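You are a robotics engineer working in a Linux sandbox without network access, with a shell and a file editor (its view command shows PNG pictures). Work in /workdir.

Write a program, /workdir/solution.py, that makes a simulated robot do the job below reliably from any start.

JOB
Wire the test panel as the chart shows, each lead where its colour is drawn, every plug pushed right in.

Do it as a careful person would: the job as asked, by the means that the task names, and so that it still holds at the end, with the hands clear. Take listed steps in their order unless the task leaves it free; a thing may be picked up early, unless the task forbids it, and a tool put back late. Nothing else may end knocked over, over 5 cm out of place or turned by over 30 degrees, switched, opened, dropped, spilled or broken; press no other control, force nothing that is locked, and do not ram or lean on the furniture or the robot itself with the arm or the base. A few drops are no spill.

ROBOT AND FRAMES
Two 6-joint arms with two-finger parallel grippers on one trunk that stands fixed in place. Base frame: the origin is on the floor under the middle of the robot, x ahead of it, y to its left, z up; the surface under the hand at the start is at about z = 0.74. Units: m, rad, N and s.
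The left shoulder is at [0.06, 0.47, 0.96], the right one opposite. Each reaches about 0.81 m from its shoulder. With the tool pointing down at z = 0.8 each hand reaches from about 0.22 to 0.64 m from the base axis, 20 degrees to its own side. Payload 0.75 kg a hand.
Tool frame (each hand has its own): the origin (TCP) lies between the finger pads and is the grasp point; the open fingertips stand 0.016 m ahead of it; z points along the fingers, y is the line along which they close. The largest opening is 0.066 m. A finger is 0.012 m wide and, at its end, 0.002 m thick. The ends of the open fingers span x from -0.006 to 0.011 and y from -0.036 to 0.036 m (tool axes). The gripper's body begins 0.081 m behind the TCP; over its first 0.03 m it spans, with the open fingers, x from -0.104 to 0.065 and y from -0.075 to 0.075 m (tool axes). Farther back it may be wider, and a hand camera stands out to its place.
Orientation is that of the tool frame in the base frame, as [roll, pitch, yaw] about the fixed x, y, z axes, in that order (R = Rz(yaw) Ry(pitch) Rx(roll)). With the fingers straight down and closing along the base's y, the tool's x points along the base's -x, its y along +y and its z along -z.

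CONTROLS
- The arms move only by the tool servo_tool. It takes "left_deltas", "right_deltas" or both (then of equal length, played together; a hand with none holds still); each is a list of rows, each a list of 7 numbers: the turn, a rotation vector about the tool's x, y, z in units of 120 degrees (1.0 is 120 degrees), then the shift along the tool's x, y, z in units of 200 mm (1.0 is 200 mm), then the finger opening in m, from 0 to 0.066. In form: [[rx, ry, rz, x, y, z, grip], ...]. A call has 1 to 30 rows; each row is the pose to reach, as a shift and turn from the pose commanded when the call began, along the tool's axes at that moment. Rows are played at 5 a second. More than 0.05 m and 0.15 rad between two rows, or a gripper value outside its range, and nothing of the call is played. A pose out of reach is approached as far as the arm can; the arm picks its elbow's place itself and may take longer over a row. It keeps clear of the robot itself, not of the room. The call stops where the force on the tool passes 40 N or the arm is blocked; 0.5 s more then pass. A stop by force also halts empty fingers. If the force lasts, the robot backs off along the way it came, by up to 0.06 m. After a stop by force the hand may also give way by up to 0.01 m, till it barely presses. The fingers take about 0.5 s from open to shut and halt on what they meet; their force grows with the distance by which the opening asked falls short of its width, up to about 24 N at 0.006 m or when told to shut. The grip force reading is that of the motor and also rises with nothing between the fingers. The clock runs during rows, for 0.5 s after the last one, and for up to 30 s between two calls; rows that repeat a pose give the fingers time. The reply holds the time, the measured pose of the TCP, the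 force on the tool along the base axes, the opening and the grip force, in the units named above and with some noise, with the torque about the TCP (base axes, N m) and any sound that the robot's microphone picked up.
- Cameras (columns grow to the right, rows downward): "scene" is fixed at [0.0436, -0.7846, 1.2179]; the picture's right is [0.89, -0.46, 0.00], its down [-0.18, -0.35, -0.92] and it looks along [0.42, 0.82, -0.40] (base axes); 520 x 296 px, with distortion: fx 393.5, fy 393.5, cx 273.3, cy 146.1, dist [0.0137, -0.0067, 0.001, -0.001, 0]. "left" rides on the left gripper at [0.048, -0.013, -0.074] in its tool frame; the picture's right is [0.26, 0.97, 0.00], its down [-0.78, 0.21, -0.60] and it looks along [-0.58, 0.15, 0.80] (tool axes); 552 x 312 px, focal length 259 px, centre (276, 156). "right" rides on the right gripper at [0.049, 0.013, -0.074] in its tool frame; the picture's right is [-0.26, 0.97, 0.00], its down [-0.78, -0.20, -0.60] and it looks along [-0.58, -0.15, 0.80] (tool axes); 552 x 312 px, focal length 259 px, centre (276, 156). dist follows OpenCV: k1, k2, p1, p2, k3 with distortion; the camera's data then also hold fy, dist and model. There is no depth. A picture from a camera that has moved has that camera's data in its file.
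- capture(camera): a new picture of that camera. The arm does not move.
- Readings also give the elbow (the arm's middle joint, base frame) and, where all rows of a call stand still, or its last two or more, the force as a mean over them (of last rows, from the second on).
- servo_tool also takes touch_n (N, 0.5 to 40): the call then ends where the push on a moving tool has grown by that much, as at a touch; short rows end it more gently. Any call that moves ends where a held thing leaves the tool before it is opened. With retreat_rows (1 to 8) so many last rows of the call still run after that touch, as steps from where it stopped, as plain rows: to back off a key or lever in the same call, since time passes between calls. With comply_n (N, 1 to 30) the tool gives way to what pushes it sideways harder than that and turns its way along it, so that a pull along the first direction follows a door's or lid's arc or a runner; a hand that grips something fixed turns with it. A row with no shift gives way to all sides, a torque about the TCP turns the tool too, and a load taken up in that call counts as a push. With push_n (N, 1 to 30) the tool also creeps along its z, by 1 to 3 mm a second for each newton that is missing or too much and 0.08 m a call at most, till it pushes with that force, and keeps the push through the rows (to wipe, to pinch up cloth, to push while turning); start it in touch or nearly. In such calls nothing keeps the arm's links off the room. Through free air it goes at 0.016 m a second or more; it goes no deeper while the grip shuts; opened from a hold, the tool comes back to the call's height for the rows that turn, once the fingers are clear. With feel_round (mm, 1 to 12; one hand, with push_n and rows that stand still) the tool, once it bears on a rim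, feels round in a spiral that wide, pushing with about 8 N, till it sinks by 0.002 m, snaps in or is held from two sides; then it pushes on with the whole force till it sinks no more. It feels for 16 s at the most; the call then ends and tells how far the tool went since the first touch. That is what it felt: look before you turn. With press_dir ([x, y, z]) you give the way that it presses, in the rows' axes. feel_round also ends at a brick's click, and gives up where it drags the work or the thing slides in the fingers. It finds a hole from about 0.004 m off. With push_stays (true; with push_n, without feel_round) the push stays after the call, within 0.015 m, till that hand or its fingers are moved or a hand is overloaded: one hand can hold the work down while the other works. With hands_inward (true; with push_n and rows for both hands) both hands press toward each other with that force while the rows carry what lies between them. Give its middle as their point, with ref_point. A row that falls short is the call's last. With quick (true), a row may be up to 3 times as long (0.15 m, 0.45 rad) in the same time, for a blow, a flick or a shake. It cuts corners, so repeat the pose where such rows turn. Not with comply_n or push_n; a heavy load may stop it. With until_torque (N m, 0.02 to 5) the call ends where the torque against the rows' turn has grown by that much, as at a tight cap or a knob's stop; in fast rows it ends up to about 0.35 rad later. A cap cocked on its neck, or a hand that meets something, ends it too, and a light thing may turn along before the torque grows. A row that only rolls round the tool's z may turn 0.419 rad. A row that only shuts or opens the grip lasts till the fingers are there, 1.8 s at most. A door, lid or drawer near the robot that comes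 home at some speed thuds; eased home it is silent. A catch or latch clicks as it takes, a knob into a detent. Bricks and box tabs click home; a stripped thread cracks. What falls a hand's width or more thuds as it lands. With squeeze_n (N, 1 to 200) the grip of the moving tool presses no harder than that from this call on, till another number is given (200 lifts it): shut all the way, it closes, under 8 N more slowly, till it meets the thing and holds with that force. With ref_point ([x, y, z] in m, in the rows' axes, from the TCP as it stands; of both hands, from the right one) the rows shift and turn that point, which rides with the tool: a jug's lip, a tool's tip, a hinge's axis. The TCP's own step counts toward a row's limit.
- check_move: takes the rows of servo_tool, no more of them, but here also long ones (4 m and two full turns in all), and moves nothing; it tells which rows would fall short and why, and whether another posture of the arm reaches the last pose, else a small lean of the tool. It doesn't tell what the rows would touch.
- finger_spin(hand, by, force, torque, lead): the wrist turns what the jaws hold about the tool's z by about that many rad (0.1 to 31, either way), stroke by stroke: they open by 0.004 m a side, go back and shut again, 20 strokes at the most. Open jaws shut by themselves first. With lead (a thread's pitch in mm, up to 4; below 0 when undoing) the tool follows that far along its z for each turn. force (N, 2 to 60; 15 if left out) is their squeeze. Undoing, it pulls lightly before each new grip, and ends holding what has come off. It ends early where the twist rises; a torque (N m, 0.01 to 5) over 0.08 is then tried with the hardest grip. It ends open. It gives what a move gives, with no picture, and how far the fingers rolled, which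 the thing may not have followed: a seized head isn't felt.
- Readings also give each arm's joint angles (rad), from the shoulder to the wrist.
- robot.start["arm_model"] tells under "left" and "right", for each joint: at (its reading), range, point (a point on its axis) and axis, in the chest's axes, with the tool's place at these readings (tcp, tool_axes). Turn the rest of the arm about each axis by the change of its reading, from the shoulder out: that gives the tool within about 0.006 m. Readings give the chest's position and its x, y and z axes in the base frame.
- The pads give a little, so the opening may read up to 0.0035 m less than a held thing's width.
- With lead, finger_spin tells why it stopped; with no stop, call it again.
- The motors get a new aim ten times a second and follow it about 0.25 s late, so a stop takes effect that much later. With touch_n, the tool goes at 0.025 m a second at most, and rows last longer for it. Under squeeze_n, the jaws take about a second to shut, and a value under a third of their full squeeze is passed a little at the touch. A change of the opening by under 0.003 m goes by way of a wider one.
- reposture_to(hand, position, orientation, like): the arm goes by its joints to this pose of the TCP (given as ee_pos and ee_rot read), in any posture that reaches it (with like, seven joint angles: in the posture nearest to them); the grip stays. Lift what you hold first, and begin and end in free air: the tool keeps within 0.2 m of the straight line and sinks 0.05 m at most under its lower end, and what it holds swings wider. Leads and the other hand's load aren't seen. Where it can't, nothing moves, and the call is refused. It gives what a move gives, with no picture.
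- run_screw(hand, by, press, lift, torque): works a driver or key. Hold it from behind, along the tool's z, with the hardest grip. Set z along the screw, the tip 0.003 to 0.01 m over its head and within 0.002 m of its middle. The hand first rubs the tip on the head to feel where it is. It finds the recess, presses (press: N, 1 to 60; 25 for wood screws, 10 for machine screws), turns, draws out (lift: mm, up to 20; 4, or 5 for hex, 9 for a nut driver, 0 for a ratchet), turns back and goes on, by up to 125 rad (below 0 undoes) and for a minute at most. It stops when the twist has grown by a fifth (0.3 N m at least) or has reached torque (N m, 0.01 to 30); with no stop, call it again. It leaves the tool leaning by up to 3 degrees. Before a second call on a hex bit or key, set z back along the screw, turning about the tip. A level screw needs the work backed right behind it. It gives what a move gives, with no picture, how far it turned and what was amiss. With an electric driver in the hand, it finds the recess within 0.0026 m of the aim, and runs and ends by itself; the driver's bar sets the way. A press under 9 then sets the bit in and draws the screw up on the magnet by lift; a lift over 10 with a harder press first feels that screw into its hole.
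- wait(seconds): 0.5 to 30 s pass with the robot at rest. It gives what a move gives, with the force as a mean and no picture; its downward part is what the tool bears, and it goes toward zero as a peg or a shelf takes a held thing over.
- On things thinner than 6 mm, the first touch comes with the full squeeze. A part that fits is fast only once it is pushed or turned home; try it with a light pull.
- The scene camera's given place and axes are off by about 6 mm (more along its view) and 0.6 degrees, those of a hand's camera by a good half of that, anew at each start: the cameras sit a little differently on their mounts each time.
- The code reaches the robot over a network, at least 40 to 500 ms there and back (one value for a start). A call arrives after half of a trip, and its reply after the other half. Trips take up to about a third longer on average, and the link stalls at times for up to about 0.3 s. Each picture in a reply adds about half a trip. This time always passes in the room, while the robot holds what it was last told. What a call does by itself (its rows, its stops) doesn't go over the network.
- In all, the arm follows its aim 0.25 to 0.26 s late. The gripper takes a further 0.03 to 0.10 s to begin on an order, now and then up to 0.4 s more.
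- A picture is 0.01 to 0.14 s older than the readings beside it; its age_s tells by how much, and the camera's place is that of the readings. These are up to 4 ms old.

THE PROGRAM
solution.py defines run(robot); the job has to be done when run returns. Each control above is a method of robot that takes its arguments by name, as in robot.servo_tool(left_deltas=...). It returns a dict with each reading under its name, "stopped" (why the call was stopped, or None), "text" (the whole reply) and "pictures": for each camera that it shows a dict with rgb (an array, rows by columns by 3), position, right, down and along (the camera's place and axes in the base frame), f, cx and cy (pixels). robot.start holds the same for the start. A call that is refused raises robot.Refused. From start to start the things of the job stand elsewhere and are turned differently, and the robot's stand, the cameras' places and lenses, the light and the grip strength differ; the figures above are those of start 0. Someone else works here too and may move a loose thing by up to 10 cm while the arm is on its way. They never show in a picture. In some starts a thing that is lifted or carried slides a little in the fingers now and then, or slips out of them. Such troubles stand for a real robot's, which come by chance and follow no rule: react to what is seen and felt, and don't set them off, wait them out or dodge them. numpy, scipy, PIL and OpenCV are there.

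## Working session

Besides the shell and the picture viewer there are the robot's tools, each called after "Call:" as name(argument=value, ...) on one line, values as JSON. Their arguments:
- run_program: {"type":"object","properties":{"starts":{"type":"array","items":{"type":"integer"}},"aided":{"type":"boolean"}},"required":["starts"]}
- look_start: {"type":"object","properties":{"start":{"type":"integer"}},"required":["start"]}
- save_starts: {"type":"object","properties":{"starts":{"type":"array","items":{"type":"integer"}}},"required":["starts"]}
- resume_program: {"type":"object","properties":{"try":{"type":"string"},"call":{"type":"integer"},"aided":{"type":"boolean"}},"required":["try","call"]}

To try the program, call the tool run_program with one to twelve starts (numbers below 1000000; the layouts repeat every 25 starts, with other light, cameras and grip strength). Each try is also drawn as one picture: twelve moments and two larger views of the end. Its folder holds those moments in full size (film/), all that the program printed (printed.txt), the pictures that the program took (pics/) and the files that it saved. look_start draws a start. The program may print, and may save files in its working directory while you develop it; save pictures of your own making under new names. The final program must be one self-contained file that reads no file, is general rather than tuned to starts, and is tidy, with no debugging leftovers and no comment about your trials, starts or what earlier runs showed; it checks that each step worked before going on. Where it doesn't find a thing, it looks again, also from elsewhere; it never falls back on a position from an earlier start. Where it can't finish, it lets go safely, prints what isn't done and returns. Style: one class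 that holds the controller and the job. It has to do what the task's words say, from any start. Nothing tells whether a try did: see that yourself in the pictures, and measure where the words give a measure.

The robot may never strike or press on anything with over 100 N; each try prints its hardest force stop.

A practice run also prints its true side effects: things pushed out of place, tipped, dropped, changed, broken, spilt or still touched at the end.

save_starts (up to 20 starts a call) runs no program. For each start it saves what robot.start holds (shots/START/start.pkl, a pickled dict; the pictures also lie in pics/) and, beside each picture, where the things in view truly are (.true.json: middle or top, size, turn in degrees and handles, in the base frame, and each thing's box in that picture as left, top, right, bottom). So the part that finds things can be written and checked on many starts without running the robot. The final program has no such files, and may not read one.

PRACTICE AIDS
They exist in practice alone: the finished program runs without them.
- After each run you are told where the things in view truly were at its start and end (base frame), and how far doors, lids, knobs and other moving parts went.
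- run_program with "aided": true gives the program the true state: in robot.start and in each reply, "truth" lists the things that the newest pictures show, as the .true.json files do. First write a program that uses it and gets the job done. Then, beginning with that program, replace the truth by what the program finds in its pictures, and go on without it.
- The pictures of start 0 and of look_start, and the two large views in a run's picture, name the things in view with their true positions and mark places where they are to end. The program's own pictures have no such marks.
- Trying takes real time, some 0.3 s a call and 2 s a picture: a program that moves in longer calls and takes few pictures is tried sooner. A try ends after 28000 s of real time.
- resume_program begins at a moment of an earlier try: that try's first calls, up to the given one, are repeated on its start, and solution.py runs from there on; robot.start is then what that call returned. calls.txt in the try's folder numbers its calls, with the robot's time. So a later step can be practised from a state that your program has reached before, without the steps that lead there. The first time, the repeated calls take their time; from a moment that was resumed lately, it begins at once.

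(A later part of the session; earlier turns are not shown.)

```bash
cd /workdir; sed -n 1130,1680p wiring.py
```

```text
        sunk = max(floor + 0.001 - plug.middle[2] + 0.025 * abs(plug.axis[2]), 0)
        self.note("flat", 1000 * rise, plug.axis[2], plug.merit, plug.support, flat.merit, flat.support)
        return flat if flat.merit > plug.merit - (0.2 if abs(rise) < 0.003 else 0.05) - 50 * sunk else plug

    def trace_cable(self, views, lead, place):
        """The course of a cable that hangs down toward a place."""
        grid = np.arange(-0.08, 0.0801, 0.002)
        points = place + np.stack(np.meshgrid(np.arange(0.15, -0.03, -0.005), grid, grid, indexing="ij")[::-1], axis=-1)
        merits = []
        for view in views:
            ridge = np.linalg.norm(view.smooth - cv2.medianBlur(view.smooth.astype(np.uint8), 21), axis=2)
            ridge = cv2.GaussianBlur(ridge / (ridge + 25) * (0.1 + self.likeness(view, lead)), (0, 0), 1.3)
            uv = self.project(view, points)
            merits.append(sample(np.where(view.fingers > 0, np.float32(0.15), ridge), uv) * self.inside(view, uv))
        merits = np.mean(merits, axis=0) + np.min(merits, axis=0)
        steps = np.array(list(product(range(-2, 3), repeat=2)))
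        total, choices = merits[0], []
        for merit in merits[1:]:
            padded = np.pad(total, 2, constant_values=-9)
            ways = np.array([padded[2 + a:len(grid) + 2 + a, 2 + b:len(grid) + 2 + b] - 0.05 * (a * a + b * b)
                             for a, b in steps])
            choices.append(ways.argmax(axis=0))
            total = ways.max(axis=0) + merit
        cells = [np.unravel_index(total.argmax(), total.shape)]
        for choice in choices[::-1]:
            cells.insert(0, tuple(cells[0] + steps[choice[cells[0]]]))
        return np.array([level[cell] for level, cell in zip(points, cells)])

    def find_hanging(self, views, lead, place):
        """Finds the plug at the end of a hanging cable, and where the cable passes 0.1 m above it."""
        course = self.trace_cable(views, lead, place)
        likes = [self.likeness(view, lead) * (view.fingers == 0) for view in views]
        axes = np.array([UP] + [about_z(azimuth) @ about_y(tilt) @ UP for tilt in (0.3, 0.6, 0.9, 1.2)
                                for azimuth in np.arange(12) * np.pi / 6])
        rears = course[course[:, 2] < place[2] + 0.08]
        middles, axes = (rears[:, None] - (PLUG - MIDDLE) * axes).reshape(-1, 3), np.tile(axes, (len(rears), 1))
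        merits = self.plug_merit(views, likes, middles, axes).mean(axis=0) + 0.1 * axes[:, 2]
        plugs = [self.refine_plug(views, likes, middles[(merits * (axes[:, 2] == 1)).argmax()], UP, 0.005, 0.08)]
        for _ in range(4):
            best = merits.argmax()
            plugs.append(self.refine_plug(views, likes, middles[best], axes[best], 0.005, 0.25))
            merits[np.linalg.norm(middles - middles[best], axis=1) < 0.008] = 0
        plug = max(plugs, key=lambda plug: plug.merit + 2 * plug.support.mean() - 0.5 * np.arccos(plug.axis[2]))
        plug.cable = course[np.abs(course[:, 2] - plug.middle[2] - 0.123).argmin()]
        return plug

    def views_of(self, target, hand=None):
        """Yields pictures of a place, each from a direction unlike those before."""
        arm = self.take_turn(hand or ("left" if target[1] > 0 else "right"))
        arm.grip = OPEN
        offset, mounting = self.camera_mount(arm)
        options, sights = [], []
        for azimuth in range(-120, 121, 20):
            for tilt in (-30, -15, 0, 15):
                axes = leaning(azimuth, tilt)
                sight = axes @ mounting @ unit(np.array([0, -0.12, 1]))
                distance = max(0.23, (self.panel[2] + 0.165 - target[2]) / -sight[2])
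                position = target - distance * sight - axes @ offset
                q = self.easy_posture(arm, position, axes)
                if q is not None and self.room(position, axes, OPEN)[0] > 0.02:
                    behind = self.behind_panel(target - distance * sight, target - 0.01 * UP)
                    cost = 4 * distance + 2 * behind + 0.3 * self.strain(q)
                    options.append(SimpleNamespace(q=q, sight=sight, cost=cost))
        while options:
            best = min(options, key=lambda option: option.cost + 0.25 * np.abs(option.q - arm.q).max() + sum(
                4 * max(0.5 - np.linalg.norm(option.sight - sight), 0) for sight in sights))
            options = [option for option in options if option is not best]
            sights.append(best.sight)
            self.travel({arm.name: best.q})
            yield self.look(arm)

    def stations(self):
        """Places on the mat round the panel, the likeliest for a plug first."""
        spots = [(-0.15, 0), (-0.12, 0.22), (0.06, 0.22), (0.06, -0.22), (-0.12, -0.22),
                 (0, 0.07), (0, -0.07), (-0.15, 0.11), (-0.15, -0.11), (-0.03, 0.33), (-0.03, -0.33)]
        heights = [0 if (np.abs(spot) < FACE).all() else -PANEL_HEIGHT for spot in spots]
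        return list(self.on_panel(np.c_[spots, heights] + RADIUS * UP))

    def take_stock(self):
        """Notes roughly where each lead lies."""
        merits = {lead.sockets: 0.3 for lead in self.leads}
        for station in self.stations()[:5]:
            views = list(islice(self.views_of(station), 2))
            for lead in self.leads:
                plugs = self.find_plugs(views, lead) if views else []
                self.note("stock", lead.sockets, [(p.middle.round(3).tolist(), float(round(p.merit, 2))) for p in plugs[:3] if p.merit > 0.2])
                if plugs and plugs[0].merit > merits[lead.sockets]:
                    merits[lead.sockets], lead.place = plugs[0].merit, plugs[0].middle

    @staticmethod
    def visits(places, place, within):
        return sum(np.linalg.norm(other - place) < within for other in places)

    def locate(self, lead):
        """Finds a lead's loose plugs where they should be, or else anywhere; twice-failed finds are passed over."""
        places = self.stations()
        if lead.place is not None:
            places = [lead.place] + sorted(places, key=lambda place: np.linalg.norm(place - lead.place))
        for place in places:
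            views = []
            for view in islice(self.views_of(place), 3 if place is lead.place else 2):
                views.append(view)
                if len(views) < 2:
                    continue
                plugs = self.find_plugs(views, lead)
                self.note("found", [(p.middle.round(3).tolist(), p.axis.round(2).tolist(), p.merits.round(2).tolist(), p.support.round(2).tolist()) for p in plugs[:3]])
                plugs = [plug for plug in plugs if plug.support.mean() > 0.3
                         and self.visits(lead.sightings, plug.middle, 0.015) < 2]
                plugs = [plug for plug in plugs if plug.merit > max(0.4, 0.6 * plugs[0].merit)]
                if plugs:
                    lead.place, likes = plugs[0].middle, [self.likeness(view, lead) for view in views]
                    return [self.laid_flat(views, likes, plug) for plug in plugs[:2]], views
        lead.sightings = []
        raise Trouble("a plug was not found")

    # ------------------------------------------------------------------- planning

    def hand_points(self, opening):
        finger = self.skins[0] + [0, opening / 2, 0]
        return np.vstack([finger, finger * [1, -1, 1], self.skins[1]])

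    def hand_tree(self, position, axes, opening, held=None):
        points = self.hand_points(opening)
        if held:
            points = np.vstack([points, held.tip + np.arange(0, 0.08, 0.01)[:, None] * held.axis])
        return cKDTree(position + points @ axes.T)

    def gap(self, tree, position, axes, opening):
        """The distance, up to 0.06 m, of a hand from the points of the other."""
        points = position + self.hand_points(opening)[::2] @ axes.T
        return min(tree.query(points, distance_upper_bound=0.06)[0].min(), 0.06)

    def obstacles(self, position, axes, opening):
        """The hand's room from solid things, and from a plug and its cable in each socket."""
        points = self.hand_points(opening)
        margin = np.interp(points[:, 2], [-0.08, 0.016], [0.003, 0.0])
        points = position + points @ axes.T
        x, y, z = ((points - self.panel[:3]) @ about_z(self.panel[3])).T
        u, v, _ = ((points - self.chart[:3]) @ about_z(self.chart[3])).T
        beyond = np.array([np.abs(x) - FACE[0], np.abs(y) - FACE[1], z])
        solid = np.min([z + PANEL_HEIGHT + 0.001,
                        np.linalg.norm(np.maximum(beyond, 0), axis=0) + np.minimum(beyond.max(axis=0), 0),
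                        np.max([0.9 * (CHART[0] + 0.45 * z - u), np.abs(v) - CHART[1], z - CHART[2]], axis=0)], axis=0)
        low = z < 0.09
        away, z = np.sqrt((x[low] - SOCKETS[:, :1]) ** 2 + (y[low] - SOCKETS[:, 1:2]) ** 2), z[low]
        gaps = np.sqrt(away ** 2 + np.maximum(z - PLUG + PIN + 0.003, 0) ** 2) - RADIUS - margin[low]
        crowding = np.clip(1 - away / 0.035, 0, 1) * np.clip((0.085 - z) / 0.04, 0, 1)
        return (solid - margin).min(), gaps.min(axis=1, initial=0.06), crowding.max(axis=1, initial=0)

    def room(self, position, axes, opening):
        """The hand's room from solid things and seated plugs, and how far it intrudes where cables rise."""
        solid, gaps, crowding = self.obstacles(position, axes, opening)
        return gaps[list(self.seated)].min(initial=solid), crowding[list(self.seated)].sum()

    def easy_posture(self, arm, position, axes):
        """The posture for a pose with the wrist bent forward, clear of its limits and the trunk; or None."""
        for part, margin in (([0, 0, -arm.hand], 0.14), ([-0.105, 0, -0.125], 0.125)):
            x, _, z = position + axes @ part - arm.shoulder
            if np.hypot(x, z + 0.11) < margin:
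                return None
        return next((q for q in self.postures(arm, position, axes, MARGINS) if q[4] > 0.22), None)

    @staticmethod
    def strain(q):
        """A cost for postures near the end of the reach or with a nearly straight wrist."""
        return 3 * max(0.9 - q[2], 0) + 3 * max(0.45 - q[4], 0) + 0.1 * abs(q[3]) + 0.05 * abs(q[5])

    @staticmethod
    def facing(arm, position, tilt, swivel=0):
        """Tool axes with the fingers leaning away from the shoulder, or by a swivel more across."""
        away = position - arm.shoulder
        return leaning(np.degrees(np.arctan2(away[1], away[0])) - arm.side * swivel, tilt)

    @staticmethod
    def grasped(angle):
        """A plug in the tool frame, its pin turned from the fingers toward the camera by an angle."""
        axis = -np.array([np.sin(np.radians(angle)), 0, np.cos(np.radians(angle))])
        return SimpleNamespace(tip=PINCH - MIDDLE * axis, axis=axis)

    @staticmethod
    def angle_of(held):
        return np.degrees(np.arctan2(-held.axis[0], -held.axis[2]))

    @staticmethod
    def upright(held, azimuth):
        """Tool axes that make a held plug vertical, with the fingers leaning toward an azimuth."""
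        ahead = unit(UP - held.axis * held.axis[2])
        return about_z(np.radians(azimuth)) @ np.array([ahead, np.cross(held.axis, ahead), held.axis])

    @staticmethod
    def placed(held, position, axes):
        """A held plug in the base frame."""
        tip, axis = position + axes @ held.tip, axes @ held.axis
        return SimpleNamespace(tip=tip, axis=axis, middle=tip + MIDDLE * axis, rear=tip + PLUG * axis)

    def over(self, held, number, azimuth, height):
        """The pose that holds a plug upright with its tip at a height over a socket."""
        axes = self.upright(held, azimuth)
        return self.on_panel(SOCKETS[number]) + height * UP - axes @ held.tip, axes

    def ways_in(self, arm, held, number):
        """The ways to put a held plug into a socket: azimuth, cost, and added cost of a plug in each socket."""
        ways, others = [np.r_[0, BARRED, np.zeros(len(SOCKETS))]], (SOCKETS - SOCKETS[number])[:, :2]
        usable = USABLE[0] < self.angle_of(held) < USABLE[1] and abs((PINCH - held.tip) @ held.axis - 0.031) < 0.011
        for azimuth in range(-120, 121, 5) if usable else ():
            position, axes = self.over(held, number, azimuth, -PIN)
            low = self.easy_posture(arm, position - 0.008 * UP, axes)
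            if low is None or self.easy_posture(arm, position + 0.05 * UP, axes) is None:
                continue
            solid, gaps, crowding = self.obstacles(position + 0.002 * UP, axes, CLEAR)
            tight = np.interp(np.r_[solid, gaps], [-0.0041, -0.004, 0.002], [BARRED, 1.2, 0])
            sight = ((axes @ (arm.mount[0] - held.tip)) @ about_z(self.panel[3]))[:2]
            aside = np.linalg.norm(others - np.clip(others @ sight / (sight @ sight), 0, 1)[:, None] * sight, axis=1)
            outward = azimuth * arm.side
            added = tight[1:] + 0.6 * crowding + 3 * np.clip(1 - aside / 0.03, 0, 1)
            added[number] = 0
            ways.append(np.r_[azimuth, tight[0] + self.strain(low) + abs(outward + 30) / 120 + max(outward, 0) / 40, added])
        return np.array(ways)

    @staticmethod
    def costs_of(ways, filled):
        return ways[:, 1] + ways[:, 2:][:, list(filled)].sum(axis=1)

    def way_in(self, arm, held, number, chance=0.0):
        """The cost and azimuth of the best way to put a held plug into a socket."""
        ways = self.ways_in(arm, held, number)
        costs = self.costs_of(ways, self.seated) + chance * self.random.random(len(ways))
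        return costs.min(), ways[costs.argmin(), 0]

    def all_ways(self, numbers):
        return {(hand, number): self.ways_in(self.arms[hand], self.grasped(48), number)
                for hand in HANDS for number in numbers}

    def share_out(self, lead, filled, ways):
        """Decides which hand fills which socket of a lead after some others are filled; gives the cost."""
        numbers = sorted(lead.sockets, key=lambda number: -SOCKETS[number, 0])
        costs = {(hand, number): (self.costs_of(ways[hand, number], list(filled) + numbers[:k]).min()
                                  + 6 * max(-self.arms[hand].side * SOCKETS[number, 1] - 0.02, 0)) ** 2
                 for hand in HANDS for k, number in enumerate(numbers)}
        cost, hands = min((sum(costs[pair] for pair in zip(hands, numbers)) + (hands[0] == hands[1]) * (8 + len(filled)),
                           hands) for hands in product(HANDS, repeat=2))
        lead.hands = dict(zip(numbers, hands))
        return cost

    def plan(self):
        """Puts the leads in the order in which the plugs already seated are least in the way."""
        ways, plans = self.all_ways(range(len(SOCKETS))), [(0, [])]
        for _ in self.leads:
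            longer = {}
            for (cost, order), lead in product(plans, self.leads):
                filled = [number for earlier in order for number in earlier.sockets]
                if lead.sockets[0] not in filled:
                    lateness = 2 * len(order) * SOCKETS[list(lead.sockets), 0].sum()
< truncated lines 254-301 >
...elf.gap(tree, position - 0.012 * ahead, axes, opening), 0)
                          - 2.2 * axes[2, 1] ** 2 + (0 if like is None else 1.5 - np.trace(axes.T @ like) / 2))
            grasps.append(SimpleNamespace(cost=total, arm=arm, plug=plug, axis=axis, axes=axes,
                                          position=position, retreat=retreat, opening=opening))
        return min(grasps, key=lambda grasp: grasp.cost)

    def lookout(self, arm, number, azimuth, shunned):
        """A posture, unlike some others, from which an arm sees a socket from the side while the other fills it."""
        worker, socket = self.other(arm), self.on_panel(SOCKETS[number])
        pose = self.over(worker.held, number, azimuth, 0.008)
        tree = self.hand_tree(*pose, 2 * RADIUS)
        first = unit((socket - pose[0] - pose[1] @ worker.mount[0])[:2])
        offset, mounting = self.camera_mount(arm)
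        plugs = self.on_panel(SOCKETS[list(self.seated)])
        shunned = [unit(socket - self.camera_at(arm, q)[0]) for q in shunned]
        options = []
        free = np.array([[-0.42, -0.43, 1], [0.42, -0.43, 1]] if arm.held else [[0, -0.25, 1]])
        for heading, tilt, ray, distance in product(range(-130, 131, 10), (10, 20, 30, 40, 50), unit(free),
                                                    (0.2, 0.24, 0.28)):
            axes = leaning(heading, tilt)
            sight = axes @ mounting @ ray
            position = socket - distance * sight - axes @ offset
            q = self.easy_posture(arm, position, axes)
            if q is None or position[2] < socket[2] + 0.075:
                continue
            if arm.held and np.linalg.norm(self.placed(arm.held, position, axes).rear - socket
                                           - (PLUG - PIN) * UP) > SPAN:
                continue
            line = socket + 0.018 * UP - np.linspace(0.02, 0.2, 31)[:, None] * sight
            blocked = (np.linalg.norm((line[:, None] - plugs)[..., :2], axis=2) < 0.012) \
                & (line[:, 2:] < socket[2] + 0.05)
            options.append((self.strain(q) + 2.5 * (first @ unit(sight[:2])) ** 2 + 5 * distance
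                            + 0.7 * blocked.any() + 250 * max(0.012 - tree.query(line[3:])[0].min(), 0)
                            + 8 * max(socket[2] + ABOVE - position[2], 0)
                            + sum(5 * max(0.4 - np.linalg.norm(sight - other), 0) for other in shunned),
                            q, position, axes))
        for _, q, position, axes in sorted(options, key=lambda option: option[0]):
            if self.room(position, axes, arm.grip)[0] > 0.02 and all(
                    self.gap(tree, position - rise * UP, axes, arm.grip) > 0.038 for rise in (0, 0.03, -0.035)):
                return q
        raise Trouble("there is no room for both hands")

    def within_reach(self, arm, position, axes):
        """The posture for a pose, or for the nearest one toward the shoulder."""
        for share in np.arange(0, 0.6, 0.015):
            q = self.easy_posture(arm, position + share * (arm.shoulder - position) * [1, 1, 0], axes)
            if q is not None:
                return q
        raise Trouble(f"the {arm.name} arm cannot reach {np.round(position, 3)}")

    def akin(self, arm, q, position, axes):
        """A posture like a given one for a pose, drawn toward the shoulder as need be; else the given one."""
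        for share in np.arange(0, 0.6, 0.015):
            for other in self.postures(arm, position + share * (arm.shoulder - position) * [1, 1, 0], axes, 0.03):
                if other[4] * q[4] > 0 and np.abs(other - q).max() < 2.6:
                    return other
        return q

    def shifted(self, arm, q, height, aside=0.0):
        """A posture like a given one, raised to a height and moved to the arm's own side."""
        position, axes = self.tool_at(arm, q)
        return self.akin(arm, q, np.r_[position[0], position[1] + arm.side * aside, max(position[2], height)], axes)

    def blend(self, arm, first, last, count):
        """Postures that turn the wrist's joints evenly while the TCP keeps to a straight line."""
        start, end = self.forward(arm, first)[0], self.forward(arm, last)[0]
        path = []
        for share in np.arange(1, count) / count:
            q = first + share * (last - first)
            for _ in range(3):
                here = self.forward(arm, q)[0]
                jacobian = np.array([self.forward(arm, q + d)[0] - here for d in 1e-4 * np.eye(6)[:3]]).T / 1e-4
                q[:3] += np.linalg.solve(jacobian.T @ jacobian + 0.001 * np.eye(3),
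                                         jacobian.T @ (start + share * (end - start) - here))
                q[2] = max(q[2], 0.5)
            path.append(q)
        return path + [last]

    def route(self, stops):
        """Paths through equally many postures for each hand given, which the hands reach together."""
        arms = [self.arms[hand] for hand in stops]
        paths = {hand: [] for hand in stops}
        firsts = [arm.q for arm in arms]
        for lasts in zip(*stops.values()):
            way = max(max(np.abs(b - a).max() / 0.11,
                          np.linalg.norm(self.forward(arm, b)[0] - self.forward(arm, a)[0]) / 0.03)
                      for arm, a, b in zip(arms, firsts, lasts))
            if way > 0.1 or not paths[arms[0].name]:
                for arm, a, b in zip(arms, firsts, lasts):
                    paths[arm.name] += self.blend(arm, a, b, int(way) + 1)
                firsts = lasts
        return paths

    def clearance(self, paths):
        """The least room that the hands have on paths, from things high up and from each other."""
        least = 0.06
        for k in range(len(next(iter(paths.values())))):
            poses = [(*self.tool_at(arm, paths[arm.name][k] if arm.name in paths else arm.q), arm.grip)
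                     for arm in self.arms.values()]
            least = min([least, self.gap(self.hand_tree(*poses[0]), *poses[1]) - 0.01]
                        + [self.room(*pose)[0] for pose in poses if pose[0][2] > self.panel[2] + 0.1])
        return least

    def travel(self, goals, height=ABOVE):
        """Takes hands up, across at a height over the panel's face, and down to postures."""
        tries = []
        for rise, aside in ((0, 0), (0.03, 0), (0, 0.025), (0.03, 0.04), (0.07, 0), (0.12, 0.02)):
            level = self.panel[2] + height + rise
            paths = self.route({hand: [self.shifted(self.arms[hand], q, level, aside)
                                       for q in (self.arms[hand].q, goal)] + [goal]
                                for hand, goal in goals.items()})
            tries.append((self.clearance(paths), paths))
            if tries[-1][0] > 0.012:
                break
        for hand in goals:
            self.arms[hand].drift = np.zeros(6)
        self.follow(max(tries, key=lambda trial: trial[0])[1])

    # ------------------------------------------------------------------- grasping

    def holds(self, arm):
        """Tells by the fingers' opening whether an arm still has its plug."""
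        if not 0.007 < self.reply[arm.name + "_width"] < 0.0135:
            arm.held = None
        return arm.held is not None

    def hold_tone(self, view, tips, axes, colour):
        """How much of the barrel of plugs, placed in the tool frame, has a colour in a picture."""
        aside = unit(np.cross(axes, view.position - tips))
        spots = np.array(list(product(np.linspace(PIN + 0.002, BARREL - 0.002, 6), (-0.003, 0, 0.003))))
        points = tips[:, None] + spots[:, :1] * axes[:, None] + spots[:, 1:] * aside[:, None]
        pixels = sample(view.smooth, self.project(view, points)) / view.arm.white
        return np.exp(-(self.colour_gap(pixels, colour, 0.15) / 0.13) ** 2).mean(axis=1)

    def fit_hold(self, view, held, swing, slide, depth):
        """The hold that best fits a picture, among those swung, slid and set deeper from a given one."""
        shares = np.array(list(product(*(np.linspace(-1, 1, count) for count in (7, 25, 5)))))
        angles = np.radians(self.angle_of(held) + swing * shares[:, 0])
        axes = -np.c_[np.sin(angles), 0 * angles, np.cos(angles)]
        along = (PINCH - held.tip) @ held.axis
        tips = (held.tip + along * held.axis + (slide * shares[:, 1:2] - along) * axes
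                + depth * shares[:, 2:] * np.cross(axes, [0, 1, 0]))
        local, colour = self.hand_view(view), view.arm.colour
        best = (self.outline_score(local, tips, axes, 1.0) + 0.4 * self.hold_tone(local, tips, axes, colour)
                - 0.02 * np.abs(shares).sum(axis=1)).argmax()
        fit = self.fit_plug([local], tips[best], axes[best], np.diag([0.001, 0.0004, 0.001, 0.035, 0.015, 0.035]) ** 2)
        fit.tone = self.hold_tone(local, fit.tip[None], fit.axis[None], colour)[0]
        fit.merit = fit.support[0] + 0.4 * fit.tone
        return fit

    def check_hold(self, arm, view, doubt=False):
        """Measures how the plug sits between the fingers, if it is in doubt or has shifted."""
        if not self.holds(arm):
            raise Trouble("a plug is not between the fingers")
        held, local = arm.held, self.hand_view(view)

        def shift(first, second):
            rows = [self.project(local, plug.tip + np.array([[0], [PIN], [BARREL]]) * plug.axis)[:, 1]
                    for plug in (first, second)]
            return np.abs(rows[0] - rows[1]).max()

        fits = [self.fit_hold(view, held, 2, 0.001, 0.0005)]
        if fits[0].merit < 0.85:
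            fits.append(self.fit_hold(view, held, 9, 0.006, 0.002))
        if fits[-1].merit < 0.8 and doubt:
            others = [self.fit_hold(view, self.grasped(angle), 12, 0.014, 0.004) for angle in range(15, 166, 25)]
            fits += [fit for fit in others if fit.support[0] > 0.42]
        best = max(fits, key=lambda fit: fit.merit - 0.07 * (fit is not fits[0]))
        fit = min((fit for fit in fits if shift(fit, best) < 3), key=lambda fit: -fit.axis @ held.axis)
        self.note("hold", arm.name, 1000 * fit.tip, self.angle_of(fit), fit.support, fit.tone, "was", 1000 * held.tip, self.angle_of(held), fits[0].merit, shift(fit, held))
        if fit.support[0] > 0.3 and fit.tone > 0.55 and (doubt or shift(fit, held) > 3):
            arm.held = fit

    def sight_again(self, plug, lead, views):
        """Finds a plug again in the first of some pictures; the others help if it has not moved."""
        view, likes = views[0], [self.likeness(view, lead) for view in views]
        seen = self.refine_plug(views, likes, plug.middle, plug.axis, 0.004, 0.06)
        seen = self.refine_plug([view], likes[:1], seen.middle, seen.axis, 0.002, 0.03)
        if seen.support[0] < 0.55:
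            sight = unit(seen.middle - view.position)
            moved = max((self.refine_plug([view], likes[:1], seen.middle + way * sight, seen.axis, 0.005, swing)
                         for way in (-0.01, -0.005, 0, 0.005, 0.01, 0.017, 0.024) for swing in (0.06, 0.2)),
                        key=lambda other: other.merit + 2 * other.support[0])
            if moved.merit > seen.merit - 0.03 and moved.support[0] > seen.support[0] + 0.13:
                seen = moved
        if seen.support[0] > 0.5:
            seen = self.fitted([view], likes[:1], seen.middle, seen.axis, 0.002 * np.eye(3), 0.03 * np.eye(3))
        seen = self.laid_flat([view], likes[:1], seen)
        if seen.merit < 0.25 or seen.support[0] < 0.22:
            self.note("lost", seen.middle, seen.merit, seen.support)
            raise Trouble("a plug is not where it was seen")
        return seen

    def take(self, grasp, plug, lead):
        """Grasps a plug just seen from a few centimetres off, looking at it again on the way."""
        arm, axes = grasp.arm, grasp.axes
        floor = self.floor(plug.middle)
        lying = plug.middle[2] < floor + 0.025
        for distance, tolerance in ((0.015, 0), (0, 0), (0, 0.002), (0, 0.003), (0, 0.004)):
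            before = plug
            if not distance:
                plug = self.sight_again(plug, lead, [self.look(arm)])
            turned = turn(np.cross(axes @ grasp.axis, plug.axis)) @ axes
            if distance and self.easy_posture(arm, plug.middle - turned @ PINCH, turned) is not None and self.room(
                    plug.middle - turned @ PINCH + 0.002 * UP, turned, grasp.opening)[0] > 0.0005:
                axes = turned
            goal = plug.middle - axes @ PINCH
            goal[2] += max(0, floor + 0.0003 - (goal + axes @ (FINGER[2] * [1, 0, 1]))[2])
            position, now = self.tool(arm)
            miss = now.T @ (goal + axes @ PINCH - position) - PINCH
            self.note("plug", plug.middle, plug.axis, plug.support, plug.merit, 1000 * (plug.middle - before.middle), "miss", 1000 * miss)
            if np.linalg.norm(miss * [1, 0.4, 1]) < tolerance * (1 + 0.8 * lying):
                break
            self.line(arm, goal + distance * grasp.retreat, axes, speed=0.05,
                      push=0 if lying and not distance else None)
        else:
            raise Trouble("the fingers did not get round a plug")
        axis = unit(now.T @ plug.axis * [1, 0, 1])
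        self.shut(arm, SimpleNamespace(tip=now.T @ (plug.middle - position) * [1, 0, 1] - MIDDLE * axis, axis=axis), lead)

    def shut(self, arm, held, lead):
        """Closes the fingers on a plug."""
        try:
            self.set_grip(arm, 0.0)
        except Trouble:
            self.set_grip(arm, 0.0)
        arm.held, arm.colour = held, lead.colour
        if not self.holds(arm):
            raise Trouble("the fingers missed a plug")

    def let_go(self, arm, opening=CLEAR):
        """Relaxes the arm, opens the fingers a little and draws them back."""
        with suppress(Trouble):
            self.line(arm, self.tool(arm)[0] + 0.001 * UP, push=0)
        self.set_grip(arm, opening)
        arm.held = None
        position, axes = self.tool(arm)
        self.line(arm, position + 0.045 * unit(0.4 * UP - axes[:, 2]), speed=0.08)

    def withdraw(self, arm, distance=0.06):
        """Sheds any cable from a hand: draws it back along the fingers, then points these down."""
        position, axes = self.tool(arm)
        lean = np.cross(axes[:, 2], -UP)
        lean *= max(np.arccos(-axes[2, 2]) - 0.17, 0) / (np.linalg.norm(lean) + 1e-9)
        room = min(self.room(position, axes, arm.grip)[0], 0.004)
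        for back, share in ((1, 1), (1, 0.6), (0.5, 1), (0.5, 0.6), (1, 0), (0, 0.6), (0.5, 0)):
            goal = position - back * distance * axes[:, 2]
            stops = [self.akin(arm, arm.q, goal, turn(part * lean) @ axes) for part in (0, share)]
            paths = self.route({arm.name: [q for q in stops if q[4] > 0.2 and q is not arm.q] or [arm.q]})
            if self.clearance(paths) > 0.008 and all(
                    self.room(*self.tool_at(arm, q), arm.grip)[0] > room - 0.004 for q in paths[arm.name]):
```

```bash
cd /workdir; sed -n 1680,2202p wiring.py
```

```text
                    self.room(*self.tool_at(arm, q), arm.grip)[0] > room - 0.004 for q in paths[arm.name]):
                self.note("withdraw", arm.name, back, share, self.tool_at(arm, paths[arm.name][-1])[0] - position, self.tool_at(arm, paths[arm.name][-1])[1][:, 2])
                return self.follow(paths)

    def pick_up(self, lead):
        """Takes a plug that lies loose."""
        plugs, views = self.locate(lead)
        lead.sightings.append(plugs[0].middle)
        choices = [choice for arm in self.arms.values()
                   for choice in self.choices(arm, lead, (48, 55, 65, 78, 90, 105))]
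        for _ in range(3):
            grasp = min((self.best_grasp(plug, choices, chance=0.5 * lead.mishaps) for plug in plugs),
                        key=lambda grasp: grasp.cost - (grasp.cost < np.inf and 3 * grasp.plug.merit))
            if grasp.cost == np.inf:
                raise Trouble("a plug lies where no hand can take it")
            self.note("pick", lead.sockets, grasp.arm.name, grasp.cost, self.angle_of(grasp), grasp.axes[:, 2])
            arm = self.take_turn(grasp.arm.name)
            arm.grip = grasp.opening
            self.travel({arm.name: self.easy_posture(arm, grasp.position + APPROACH * grasp.retreat, grasp.axes)})
            views = [self.look(arm)] + views
            plugs = [self.sight_again(grasp.plug, lead, views)]
            if plugs[0].axis @ grasp.plug.axis > 0.975:
                break
        self.take(grasp, plugs[0], lead)
        lead.sightings = []
        self.line(arm, self.tool(arm)[0] + 0.03 * UP)
        self.check_hold(arm, self.look(arm), True)

    def resting_places(self, arm, lead):
        """Yields ways to lay a held plug on the face or the mat: cost, pose, posture, and the plug as it would lie."""
        other, plugs = self.other(arm), self.on_panel(SOCKETS[list(self.seated)])
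        anchors = [self.on_panel(SOCKETS[number]) + (PLUG - PIN) * UP for number in lead.sockets if number in self.seated]
        if other.held:
            anchors.append(self.placed(other.held, *self.tool(other)).rear)
        for x, y in product((-0.155, -0.13, -0.056, -0.028), np.arange(-0.171, 0.18, 0.038)):
            spot = self.on_panel(np.array([x, y, 0]))
            spot[2] = self.floor(spot)
            faint = lead.white and spot[2] == self.panel[2]
            for tilt, azimuth in product((0, 15, 30, 45), range(0, 360, 20)):
                axes = self.facing(arm, spot, tilt) @ about_z(np.radians(azimuth))
                axis = axes @ arm.held.axis
                level = unit(axis * [1, 1, 0] + 1e-9)
                ends = spot + np.array([[-0.01], [0.03], [0.06]]) * level
                if not -0.5 < axis[2] < 0.9 or any(self.floor(end + aside) != spot[2] for end in ends for aside in
                                                   0.015 * np.array([[1, 1, 0], [1, -1, 0], [-1, 1, 0], [-1, -1, 0]])):
                    continue
                position = spot + (0.004 + PLUG * max(-axis[2], 0)) * UP - axes @ arm.held.tip
                position[2] = max(position[2], spot[2] + 0.02)
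                q = self.easy_posture(arm, position, axes)
                if q is None or any(np.linalg.norm(anchor - ends[2]) > 0.24 for anchor in anchors):
                    continue
                cost = (self.strain(q) + np.interp(axis[2], [-0.5, -0.2, 0, 0.8, 0.9], [4, 0, 0, 1.2, 4]) + 5 * faint
                        + 0.1 * abs(q[5] - arm.q[5])
                        + sum(1 - unit(anchor - ends[2]) @ level
                              + 200 * max(np.linalg.norm(anchor - ends[2]) - 0.195, 0) for anchor in anchors)
                        + 40 * np.maximum(0.05 - np.linalg.norm((plugs[:, None] - ends)[..., :2], axis=2), 0).sum())
                yield cost, (position, axes), q, SimpleNamespace(middle=spot + RADIUS * UP + MIDDLE * level, axis=level)

    def lay_down(self, arm, lead):
        """Lays the held plug where the hand that is to go on with it can take it."""
        other = self.other(arm)
        choices = self.choices(other if self.duties(other, lead) and not other.held else arm, lead, (48, 55))
        options = []
        for cost, pose, q, plug in sorted(self.resting_places(arm, lead), key=lambda place: place[0]):
            if len(options) < 90 and self.room(*pose, AROUND)[0] > 0.002:
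                swung = [SimpleNamespace(middle=plug.middle, axis=about_z(a) @ plug.axis) for a in (0, -0.6, 0.6)]
                retaking = np.minimum([self.best_grasp(each, choices).cost for each in swung], (12, 5, 5))
                options.append((cost + retaking @ (1, 0.25, 0.25) + 3 * self.visits(lead.rests, plug.middle, 0.04)
                                + 0.3 * lead.mishaps * self.random.random(), pose, q, plug))
        if not options:
            raise Trouble("there is no place to lay a plug down")
        cost, (position, axes), q, plug = min(options, key=lambda option: option[0])
        self.note("lay", arm.name, cost, plug.middle, plug.axis, axes[:, 2], axes @ arm.held.axis, len(options))
        self.come_level()
        if not other.held:
            self.take_turn(arm.name)
        self.travel({arm.name: self.shifted(arm, q, position[2] + 0.03)}, 0.1)
        self.look(arm)
        self.line(arm, position, axes, speed=0.05, push=0)
        lead.place = plug.middle
        lead.rests.append(plug.middle)
        self.let_go(arm, AROUND)
        self.withdraw(arm)

    def meeting_place(self):
        """Where a plug hangs for a hand to take it: in front of the panel, in reach of both."""
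        return np.array([np.clip(self.panel[0] - FACE[0] - 0.04, 0.32, 0.35), 0, self.panel[2] + 0.16])

    def held_at(self, arm, position, tilt):
        """A posture at a place with the fingers leaning away from the shoulder, by about a tilt."""
        for change in (0, -8, -16, -24, -32):
            q = self.easy_posture(arm, position, self.facing(arm, position, tilt + change))
            if q is not None:
                return q
        return self.within_reach(arm, position, self.facing(arm, position, 30))

    def beside(self, arm):
        """A posture next to the meeting place."""
        return self.held_at(arm, self.meeting_place() + [0, 0.07 * arm.side, 0.03], 45)

    def come_level(self):
        """Brings hands that are one over the other side by side, swinging the cable clear of the lower one."""
        low, high = sorted(self.arms.values(), key=lambda arm: self.tool(arm)[0][2])
        (bottom, facing), (top, axes) = self.tool(low), self.tool(high)
        if top[2] < bottom[2] + 0.15 or not (low.held and high.held):
            return
        ahead, length = unit(facing[:, 2] * [1, 1, 0]), np.linalg.norm(top - bottom)
        tries = []
        for back, aside in ((0.05, 0.15), (0.04, 0.17), (0.06, 0.12)):
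            lows = [self.within_reach(low, bottom - back * ahead, facing)] * 2 + [self.beside(low)]
            places = [top[:2], top[:2] + [0, 0.08 * high.side],
                      self.tool_at(low, lows[2])[0][:2] + [0.03, aside * high.side]]
            highs = []
            for place, q in zip(places, lows):
                anchor = self.tool_at(low, q)[0]
                height = np.sqrt(max(length ** 2 - np.sum((place - anchor[:2]) ** 2), 0))
                highs.append(self.within_reach(high, np.r_[place, anchor[2] + height], axes))
            tries.append(self.route({high.name: highs + [self.beside(high)], low.name: lows + lows[-1:]}))
        self.follow(max(tries, key=lambda paths: min(self.clearance(paths), 0.01)))

    def hang(self, arm, shake):
        """Lifts a lead by one plug till the other hangs at the meeting place, the cable on the inner side."""
        other, place = self.other(arm), self.meeting_place()
        top = self.held_at(arm, place + [0.015, 0.03 * arm.side, 0.248], 55)
        top[5] = -0.6
        if other.held:
            self.come_level()
            self.travel({each.name: self.beside(each) for each in (arm, other)})
            self.follow(self.route({
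                arm.name: [self.shifted(arm, arm.q, place[2] + 0.19), top],
                other.name: [self.shifted(other, other.q, 0), self.held_at(other, place - 0.012 * UP, 45)]}))
            self.let_go(other)
        else:
            if other.side * self.tool(other)[0][1] < 0.15:
                self.park(other)
            here = self.tool(arm)[0]
            down = self.held_at(arm, np.r_[min(here[0], 0.45), here[1], self.panel[2] + 0.26], 12)
            spun = np.r_[down[:5], -1.3]
            down[5] = np.clip(arm.q[5] + arm.q[3], *(arm.limits[:, 5] + [0.15, -0.15]))
            high = self.held_at(arm, self.tool_at(arm, down)[0] + 0.12 * UP, 55)
            high[5] = -2.6 if shake else top[5]
            self.follow(self.route({arm.name: [self.shifted(arm, arm.q, self.panel[2] + ABOVE), down, spun, high, top]}))

    def views_near(self, grasp, tree):
        """Yields pictures of a plug in the air, taken a little way back from a planned grasp."""
        arm, target = grasp.arm, grasp.plug.middle
        offset, mounting = self.camera_mount(arm)
        wanted = unit(target - grasp.position - grasp.axes @ offset)
        options, sights = [], []
        for azimuth, tilt in product(range(-130, 131, 10), (15, 30, 45)):
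            axes = leaning(azimuth, tilt)
            sight = axes @ mounting @ unit(np.array([0, -0.15, 1]))
            position = target - 0.2 * sight - axes @ offset
            q = self.easy_posture(arm, position, axes)
            if q is not None and self.room(position, axes, OPEN)[0] > 0.03 \
                    and self.gap(tree, position, axes, OPEN) > 0.025:
                options.append((np.linalg.norm(sight - wanted) + 0.5 * self.strain(q) - tilt / 100, q, sight))
        arm.grip = OPEN
        for _, q, sight in sorted(options, key=lambda option: option[0]):
            if all(np.linalg.norm(unit(sight[:2]) - unit(other[:2])) > 0.4 for other in sights):
                self.travel({arm.name: q}, 0 if sights else ABOVE)
                sights.append(sight)
                yield self.look(arm)

    def take_hanging(self, holder, lead):
        """Has the other hand find and take the plug that hangs below an arm."""
        arm, place = self.other(holder), self.meeting_place()
        choices = self.choices(arm, lead, (40, 45, 50, 70, 90, 110))
        tree = self.hand_tree(*self.tool(holder), 2 * RADIUS, holder.held)
        plug = SimpleNamespace(middle=place, axis=UP, cable=place + 0.125 * UP)
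        grasp = self.best_grasp(plug, choices[:3], tree, 0.3 * lead.mishaps)
        views = []
        for view, merit in zip(self.views_near(grasp, tree), (None, 0.55, 0.45, 0.4)):
            views.append(view)
            if merit:
                plug = self.find_hanging(views, lead, place)
                self.note("in air", plug.middle, plug.axis, plug.merits, plug.support, "cable", 1000 * (plug.cable - plug.middle))
                if plug.merit > merit and plug.support.mean() > 0.6 * merit:
                    break
        else:
            raise Trouble("a plug was not seen in the air")
        grasp = self.best_grasp(plug, choices, tree, 0.1 * lead.mishaps, grasp.axes)
        if grasp.cost == np.inf:
            raise Trouble("a plug hangs where the other hand cannot take it")
        self.note("air grasp", arm.name, grasp.cost, self.angle_of(grasp), grasp.axis[1], grasp.axes[:, 2], self.cable_room(arm, grasp.plug, grasp.position, grasp.axes))
        arm.grip, arm.drift = grasp.opening, np.zeros(6)
        stops = [self.easy_posture(arm, grasp.position + (APPROACH + back * np.array([1, 1, 0])) * grasp.retreat,
                                   grasp.axes) for back in (0.05, 0.025, 0)]
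        self.follow(self.route({arm.name: [q for q in stops if q is not None]}))
        self.take(grasp, self.sight_again(plug, lead, [self.look(arm)] + views), lead)
        self.check_hold(arm, self.look(arm), True)

    def unplug(self, lead, number):
        """Pulls a plug out again, so as to get at the other end of its lead."""
        arm = self.take_turn(lead.hands[number])
        del self.seated[number]
        cost, azimuth, angle = min((*self.way_in(arm, self.grasped(angle), number, 0.2 * lead.mishaps), angle)
                                   for angle in (44, 48, 52))
        self.seated[number] = lead
        if cost >= BARRED:
            raise Trouble("a plug cannot be reached")
        arm.grip = CLEAR
        position, axes = self.over(self.grasped(angle), number, azimuth, -PIN)
        self.travel({arm.name: self.within_reach(arm, position + APPROACH * unit(0.4 * UP - axes[:, 2]), axes)})
        self.draw_out(arm, number, position, axes)

    def draw_out(self, arm, number, position, axes):
        """Grasps a seated plug at a pose, from a few centimetres off, and pulls it out of its socket."""
        for back in (0.015, 0, 0):
            self.look(arm)
            self.line(arm, position - back * axes[:, 2], axes, speed=0.05)
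        position, axes = self.tool(arm)
        held = SimpleNamespace(tip=axes.T @ (self.on_panel(SOCKETS[number]) - PIN * UP - position) * [1, 0, 1],
                               axis=unit(axes.T @ UP * [1, 0, 1]))
        try:
            self.shut(arm, held, self.seated[number])
            for pull, wiggle in ((6, 0), (9, 0.003), (12, 0.004)):
                goal = position + 0.022 * UP
                if wiggle:
                    self.circle(arm, goal, axes, [wiggle] * 12, 2, -pull)
                self.line(arm, goal, axes, speed=0.03, push=-pull)
                self.check_hold(arm, self.look(arm))
                if self.tip_from(arm, number)[2] > -0.002:
                    del self.seated[number]
                    return
            raise Trouble("a plug did not come out")
        except Trouble:
            self.let_go(arm)
            raise

    # ------------------------------------------------------------------ inserting

    def measure_hold(self, arm):
        """Measures how the plug sits between the fingers with both cameras; tells if both saw it well."""
        views = [self.look(arm), self.look(self.other(arm))]
        self.check_hold(arm, views[0])
        if self.holds(views[1].arm):
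            self.check_hold(views[1].arm, views[1])
        if not all(view.fixed for view in views):
            self.note("no stereo", [view.fixed for view in views])
            return False
        position, axes = self.tool(arm)
        plug = self.placed(arm.held, position, axes)
        for _ in range(2):
            plug = self.fit_plug(views, plug.tip, plug.axis, np.diag([0.002] * 3 + [0.06] * 3) ** 2)
        held = SimpleNamespace(tip=axes.T @ (plug.tip - position), axis=axes.T @ plug.axis)
        self.note("stereo", 1000 * held.tip, self.angle_of(held), plug.support, "moved", 1000 * (held.tip - arm.held.tip))
        if plug.support.min() > 0.12:
            arm.held = held
        return plug.support[1] > 0.2

    def tip_from(self, arm, number):
        return self.placed(arm.held, *self.tool(arm)).tip - self.on_panel(SOCKETS[number])

    def dip(self, arm, number, azimuth):
        """Lines the pin up with a socket and lowers it by the shoulder alone; tells if it went in."""
        slope = self.jacobian(arm, arm.q, arm.held.tip)[:3, 1]
        height = self.tip_from(arm, number)[2]
        for tolerance in np.linspace(0.0005, 0.0014, 7):
            height = 0.009 if height < 0.0025 else min(height - 0.001, 0.007)
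            position, axes = self.over(arm.held, number, azimuth, 0)
            self.line(arm, position + slope * height / slope[2], axes, speed=0.05)
            tip = self.tip_from(arm, number)
            height, miss = tip[2], np.linalg.norm(tip - slope * tip[2] / slope[2])
            if miss < tolerance and height < 0.0085:
                break
        self.note("hover", 1000 * tip, 1000 * miss, 1000 * tolerance)
        return self.sink(arm, number)

    def sink(self, arm, number):
        """Lowers the pin by the shoulder alone; tells if it went into the socket."""
        slope = self.jacobian(arm, arm.q, arm.held.tip)[2, 1]
        change = np.array([0, -(self.tip_from(arm, number)[2] + 0.007) / slope, 0, 0, 0, 0])
        self.follow({arm.name: [arm.q + share * change for share in (0.33, 0.66, 1)]}, hold=2, push=0)
        self.note("dip", 1000 * self.tip_from(arm, number), self.reply[arm.name + "_ft_force"])
        return self.tip_from(arm, number)[2] < -0.003

    def circle(self, arm, position, axes, radii, turns, push):
        """Moves the tool round a pose on a level spiral, pushing down."""
        angles = 2 * np.pi * (np.linspace(0, turns, len(radii)) + self.random.random())
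        self.follow({arm.name: [self.posture(arm, position + radius * about_z(angle)[:, 0], axes)
                                for radius, angle in zip(radii, angles)]}, push=push)

    def rub(self, arm, number, azimuth, radius):
        """Slides the pin's tip round on the face, pressing lightly; tells if it fell into the socket."""
        radii = radius * np.r_[np.sqrt(np.linspace(0.08, 1, 24)), 0.5, 0]
        self.circle(arm, *self.over(arm.held, number, azimuth, -0.002), radii, 2, 1.6)
        self.note("rub", 1000 * self.tip_from(arm, number), self.reply[arm.name + "_ft_force"])
        return self.sink(arm, number)

    def sweep(self, arm, number, azimuth):
        """Pushes a cable away from a socket with the pin's tip."""
        position, axes = self.over(arm.held, number, azimuth, -0.001)
        self.circle(arm, position, axes, np.r_[np.linspace(0.004, 0.012, 36), [0.012] * 12], 3.5, 1.0)
        self.line(arm, self.tool(arm)[0] + 0.008 * UP, speed=0.05, push=0)
        self.note("swept")

    def push_home(self, arm, number, azimuth):
        """Pushes a plug whose pin is in the socket's mouth; tells if it snapped in or else stands a pull."""
        snaps, lean = self.snaps, np.zeros(3)
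        for depth, push in ((0.011, 0), (0.014, 3), (0.016, 7), (0.016, 11), (0.016, 14)):
            position, axes = self.over(arm.held, number, azimuth, -depth)
            if self.snaps == snaps and push > 10:
                self.circle(arm, position + lean, axes, [0.001] + [0.002] * 12 + [0.001, 0], 2, push - 2)
            self.line(arm, position + lean, axes, speed=0.02, push=push)
            if self.snaps == snaps and push != 3:
                self.check_hold(arm, self.look(arm))
            tip = self.tip_from(arm, number)
            self.note("push", push, 1000 * tip, self.reply[arm.name + "_ft_force"])
            if self.snaps > snaps and push > 10:
                return True
            if self.snaps == snaps and (tip[2] > (-0.005 if push else -0.0035) or np.linalg.norm(tip[:2]) > 0.008):
                return False
            if self.snaps == snaps and np.linalg.norm(tip[:2]) > 0.0012:
                lean[:2] = np.clip(lean[:2] - 0.6 * tip[:2], -0.003, 0.003)
        if tip[2] > -0.0143:
            return False
        self.line(arm, self.tool(arm)[0] + 0.002 * UP, speed=0.02, push=-6)
        self.check_hold(arm, self.look(arm))
        self.note("pull", 1000 * self.tip_from(arm, number), self.reply[arm.name + "_ft_force"])
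        fast = self.tip_from(arm, number)[2] < -0.0135
        if fast:
            self.line(arm, *self.over(arm.held, number, azimuth, -0.016), speed=0.02, push=9)
        return fast

    def stand_off(self, view, lead, number):
        """How far a close picture shows a plug standing out of its socket."""
        rises = np.arange(-0.002, 0.016, 0.00025)
        tips = self.on_panel(SOCKETS[number]) + (rises - PIN)[:, None] * UP
        along, end, like = OUTLINE[:, 0], OUTLINE[:, 3], self.likeness(view, lead)
        uv, normals, weights = self.outline(view, tips, np.tile(UP, (len(rises), 1)))
        weights *= (along >= PIN) * np.where((end != 0) | (along > BARREL), 1, 0.3) * (sample(view.fingers, uv) == 0)
        step = np.linalg.norm(sample(view.smooth, uv + normals) - sample(view.smooth, uv - normals), axis=-1)
        own = sample(like, uv - 2 * normals) - 0.5 * sample(like, uv + 2 * normals)
        scores = (weights * step / (step + 25) * (0.6 + own)).sum(axis=-1) - 100 * np.abs(rises)
        self.note("SEAT", number, view.fixed, 1000 * rises[scores.argmax()], scores.max(), scores[6:11].max())
        return rises[scores.argmax()] if view.fixed else 0

    def insert(self, arm, lead, number):
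        """Guides the held plug into a socket, with the other hand's camera looking on, and lets go."""
        other = self.other(arm)
        azimuth = self.way_in(arm, arm.held, number, 0.2 * lead.mishaps)[1]
        if not other.held:
            other.grip = OPEN
        posts = [self.lookout(other, number, azimuth, [])]
        self.note("insert", number, arm.name, azimuth)
        self.come_level()
        self.travel({arm.name: self.within_reach(arm, *self.over(arm.held, number, azimuth, 0.03)), other.name: posts[0]})
        planned, snaps, blocked = arm.held, self.snaps, False
        for attempt in range(5):
            self.check_hold(arm, self.look(arm), True)
            if abs(self.angle_of(arm.held) - self.angle_of(planned)) > 5:
                ways = self.ways_in(arm, arm.held, number)
                if (self.costs_of(ways, self.seated)[np.abs(ways[:, 0] - azimuth) < 6] >= BARRED).all():
                    raise Trouble("a plug has swung in the fingers")
            if blocked:
                self.sweep(arm, number, azimuth)
            self.line(arm, *self.over(arm.held, number, azimuth, 0.012), speed=0.06, push=0 if attempt else None)
            if (not self.measure_hold(arm) or attempt == 2) and attempt and len(posts) < 3:
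                posts.append(self.lookout(other, number, azimuth, posts))
                self.note("other lookout")
                self.travel({other.name: posts[-1]}, 0.1)
                self.measure_hold(arm)
            entered = self.dip(arm, number, azimuth) or self.rub(arm, number, azimuth, 0.0022 + 0.0003 * attempt)
            if not (entered and self.push_home(arm, number, azimuth)):
                blocked = self.tip_from(arm, number)[2] < -0.012
                self.line(arm, self.tool(arm)[0] + (0.01 - self.tip_from(arm, number)[2]) * UP, speed=0.05, push=0)
                if self.snaps <= snaps:
                    continue
            self.seated[number], pose = lead, self.over(arm.held, number, azimuth, -PIN)
            self.let_go(arm)
            if self.snaps > snaps or any(self.stand_off(self.look(arm), lead, number) < 0.002 for _ in range(2)):
                self.snaps = snaps + 1
                return self.withdraw(arm)
            self.draw_out(arm, number, *pose)
            blocked = True
        lead.awkward = arm.held
        raise Trouble("a plug did not go into its socket")

    # ------------------------------------------------------------------------ job

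    def advance(self, lead):
        """Does the next step toward connecting a lead."""
        done = [number for number in lead.sockets if number in self.seated]
        holders = [arm for arm in self.arms.values() if self.holds(arm)]
        jobs = {arm.name: [number for number in self.duties(arm, lead) if arm.held is not lead.awkward
                           and self.way_in(arm, arm.held, number)[0] < BARRED] for arm in holders}
        unfit = [arm.name for arm in holders if self.duties(arm, lead) and not jobs[arm.name]]
        if done and not holders and lead.searches >= 3:
            lead.searches = 0
            self.unplug(lead, done[0])
        elif not holders:
            lead.searches += bool(done)
            self.pick_up(lead)
        elif not done and (len(holders) < 2 or unfit):
            holder = next((arm for arm in holders if arm.name not in unfit[:1]), holders[0])
            self.hang(holder, lead.mishaps > 0)
            self.take_hanging(holder, lead)
        elif any(jobs.values()):
            number, hand = max(((number, hand) for hand in jobs for number in jobs[hand]),
                               key=lambda job: SOCKETS[job[0], 0])
            self.insert(self.arms[hand], lead, number)
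        else:
            self.lay_down(holders[0], lead)

    def recover(self):
        """Draws the hands clear; one that a cable keeps stopping lets go of its plug."""
        for arm in self.arms.values():
            with suppress(Trouble):
                tangled = arm.stops > 2 or self.other(arm).stops > 4
                if (tangled or not self.holds(arm)) and arm.grip != CLEAR:
                    self.set_grip(arm, CLEAR)
                    arm.held = None
                position, axes = self.tool(arm)
                height = position[2] - self.panel[2]
                if height < 0.06 or not arm.held:
                    way = UP if arm.held else 0.4 * UP * (height < 0.06) - axes[:, 2]
                    self.line(arm, position + 0.045 * unit(way), push=0)
                if height < ABOVE and (arm.stops or not arm.held):
                    self.withdraw(arm, 0 if arm.held else 0.06)

    def connect(self, lead):
        """Seats both plugs of a lead, taking up the work again after a mishap."""
        if all(number in self.seated for number in lead.sockets):
            return
        self.share_out(lead, self.seated, self.all_ways(lead.sockets))
        self.note('share', lead.hands)
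        lead.mishaps, lead.searches, lead.awkward, lead.sightings, lead.rests = 0, 0, None, [], []
        for _ in range(30):
            if all(number in self.seated for number in lead.sockets) or lead.mishaps > 8:
                return
            try:
                self.advance(lead)
                for arm in self.arms.values():
                    arm.stops = 0
            except (Trouble, ValueError) as trouble:
                self.note("TROUBLE", trouble)
                lead.mishaps += 1
                self.recover()
            self.mark(lead.sockets)

    def put_down(self, lead):
        """Lays down what the hands still hold of a lead, and opens them."""
        for arm in self.arms.values():
            try:
                if self.holds(arm):
                    self.lay_down(arm, lead)
            except Trouble as trouble:
                self.note(trouble)
        for arm in self.arms.values():
            if arm.grip < CLEAR:
                self.set_grip(arm, CLEAR)
                arm.held = None

    def bareness(self, view, number):
        """How well a picture shows the panel's print where a plug in a socket would hide it, up to 1."""
        socket = self.on_panel(SOCKETS[number])
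        aside = unit(np.cross(UP, view.position - socket))
        points = socket + 0.001 * np.array([rise * UP + step * aside for rise in range(22) for step in range(-4, 5)])
        if self.hidden(view, points + 0.0002 * UP).any():
            return 0
        uv = self.project(view, points)
        local = (self.on_level(view, uv, self.panel[2])[0] - self.panel[:3]) @ about_z(self.panel[3])
        drawn = sample(cv2.GaussianBlur(self.texture, (0, 0), 1.5), ((local[:, :2] + FACE) / TEXEL)[:, ::-1])
        return np.corrcoef(drawn, sample(view.smooth, uv).min(axis=1))[0, 1]

    def inspect(self):
        """Looks over the panel, more closely if a plug was heard to pop out, and strikes out those not seated."""
        popped = self.snaps < len(self.seated)
        views = [view for side in (1, -1) for view in
                 islice(self.views_of(self.on_panel(np.array([0, 0.06 * side, 0]))), 2 + 2 * popped) if view.fixed]
        for number, lead in list(self.seated.items()) if views else ():
            merit = self.plug_merit(views, [self.likeness(view, lead) for view in views],
                                    self.on_panel(SOCKETS[[number]]) + (MIDDLE - PIN) * UP, UP[None]).max()
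            bareness = max(self.bareness(view, number) for view in views)
            self.note("inspect", number, merit, bareness, popped)
            if bareness > (0.88 if popped else 0.96) and merit < 0.4:
                del self.seated[number]
        self.snaps = len(self.seated)

    def prepare(self):
        """Finds the panel, reads the chart, looks where the leads lie and plans their order."""
        for remaining in (2, 1, 0):
            try:
                self.survey()
                self.read_chart()
                self.take_stock()
                return self.plan()
            except Trouble as trouble:
                self.note("TROUBLE", trouble)
                if not remaining:
                    raise

    def wire(self):
        """Connects the leads, and again those that an inspection finds wanting."""
        for _ in range(3):
            for lead in self.leads:
                self.connect(lead)
                self.put_down(lead)
            self.inspect()
            if len(self.seated) == len(SOCKETS):
                return

    def work(self):
        """Does the whole job, takes the hands away and tells what is not done."""
        try:
            self.prepare()
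            self.wire()
        except Trouble as trouble:
            print(f"Gave up: {trouble}.")
        for arm in self.arms.values():
            try:
                self.set_grip(arm, max(arm.grip, CLEAR))
                self.park(arm)
            except Trouble as trouble:
                print(f"The {arm.name} hand is not parked: {trouble}.")
        empty = [number for number in range(len(SOCKETS)) if number not in self.seated]
        print(f"Not done: sockets {empty} (counted from the far left) have no plug." if empty
              else "All leads are plugged in as the chart shows.")


def run(robot):
    Wiring(robot).work()
```

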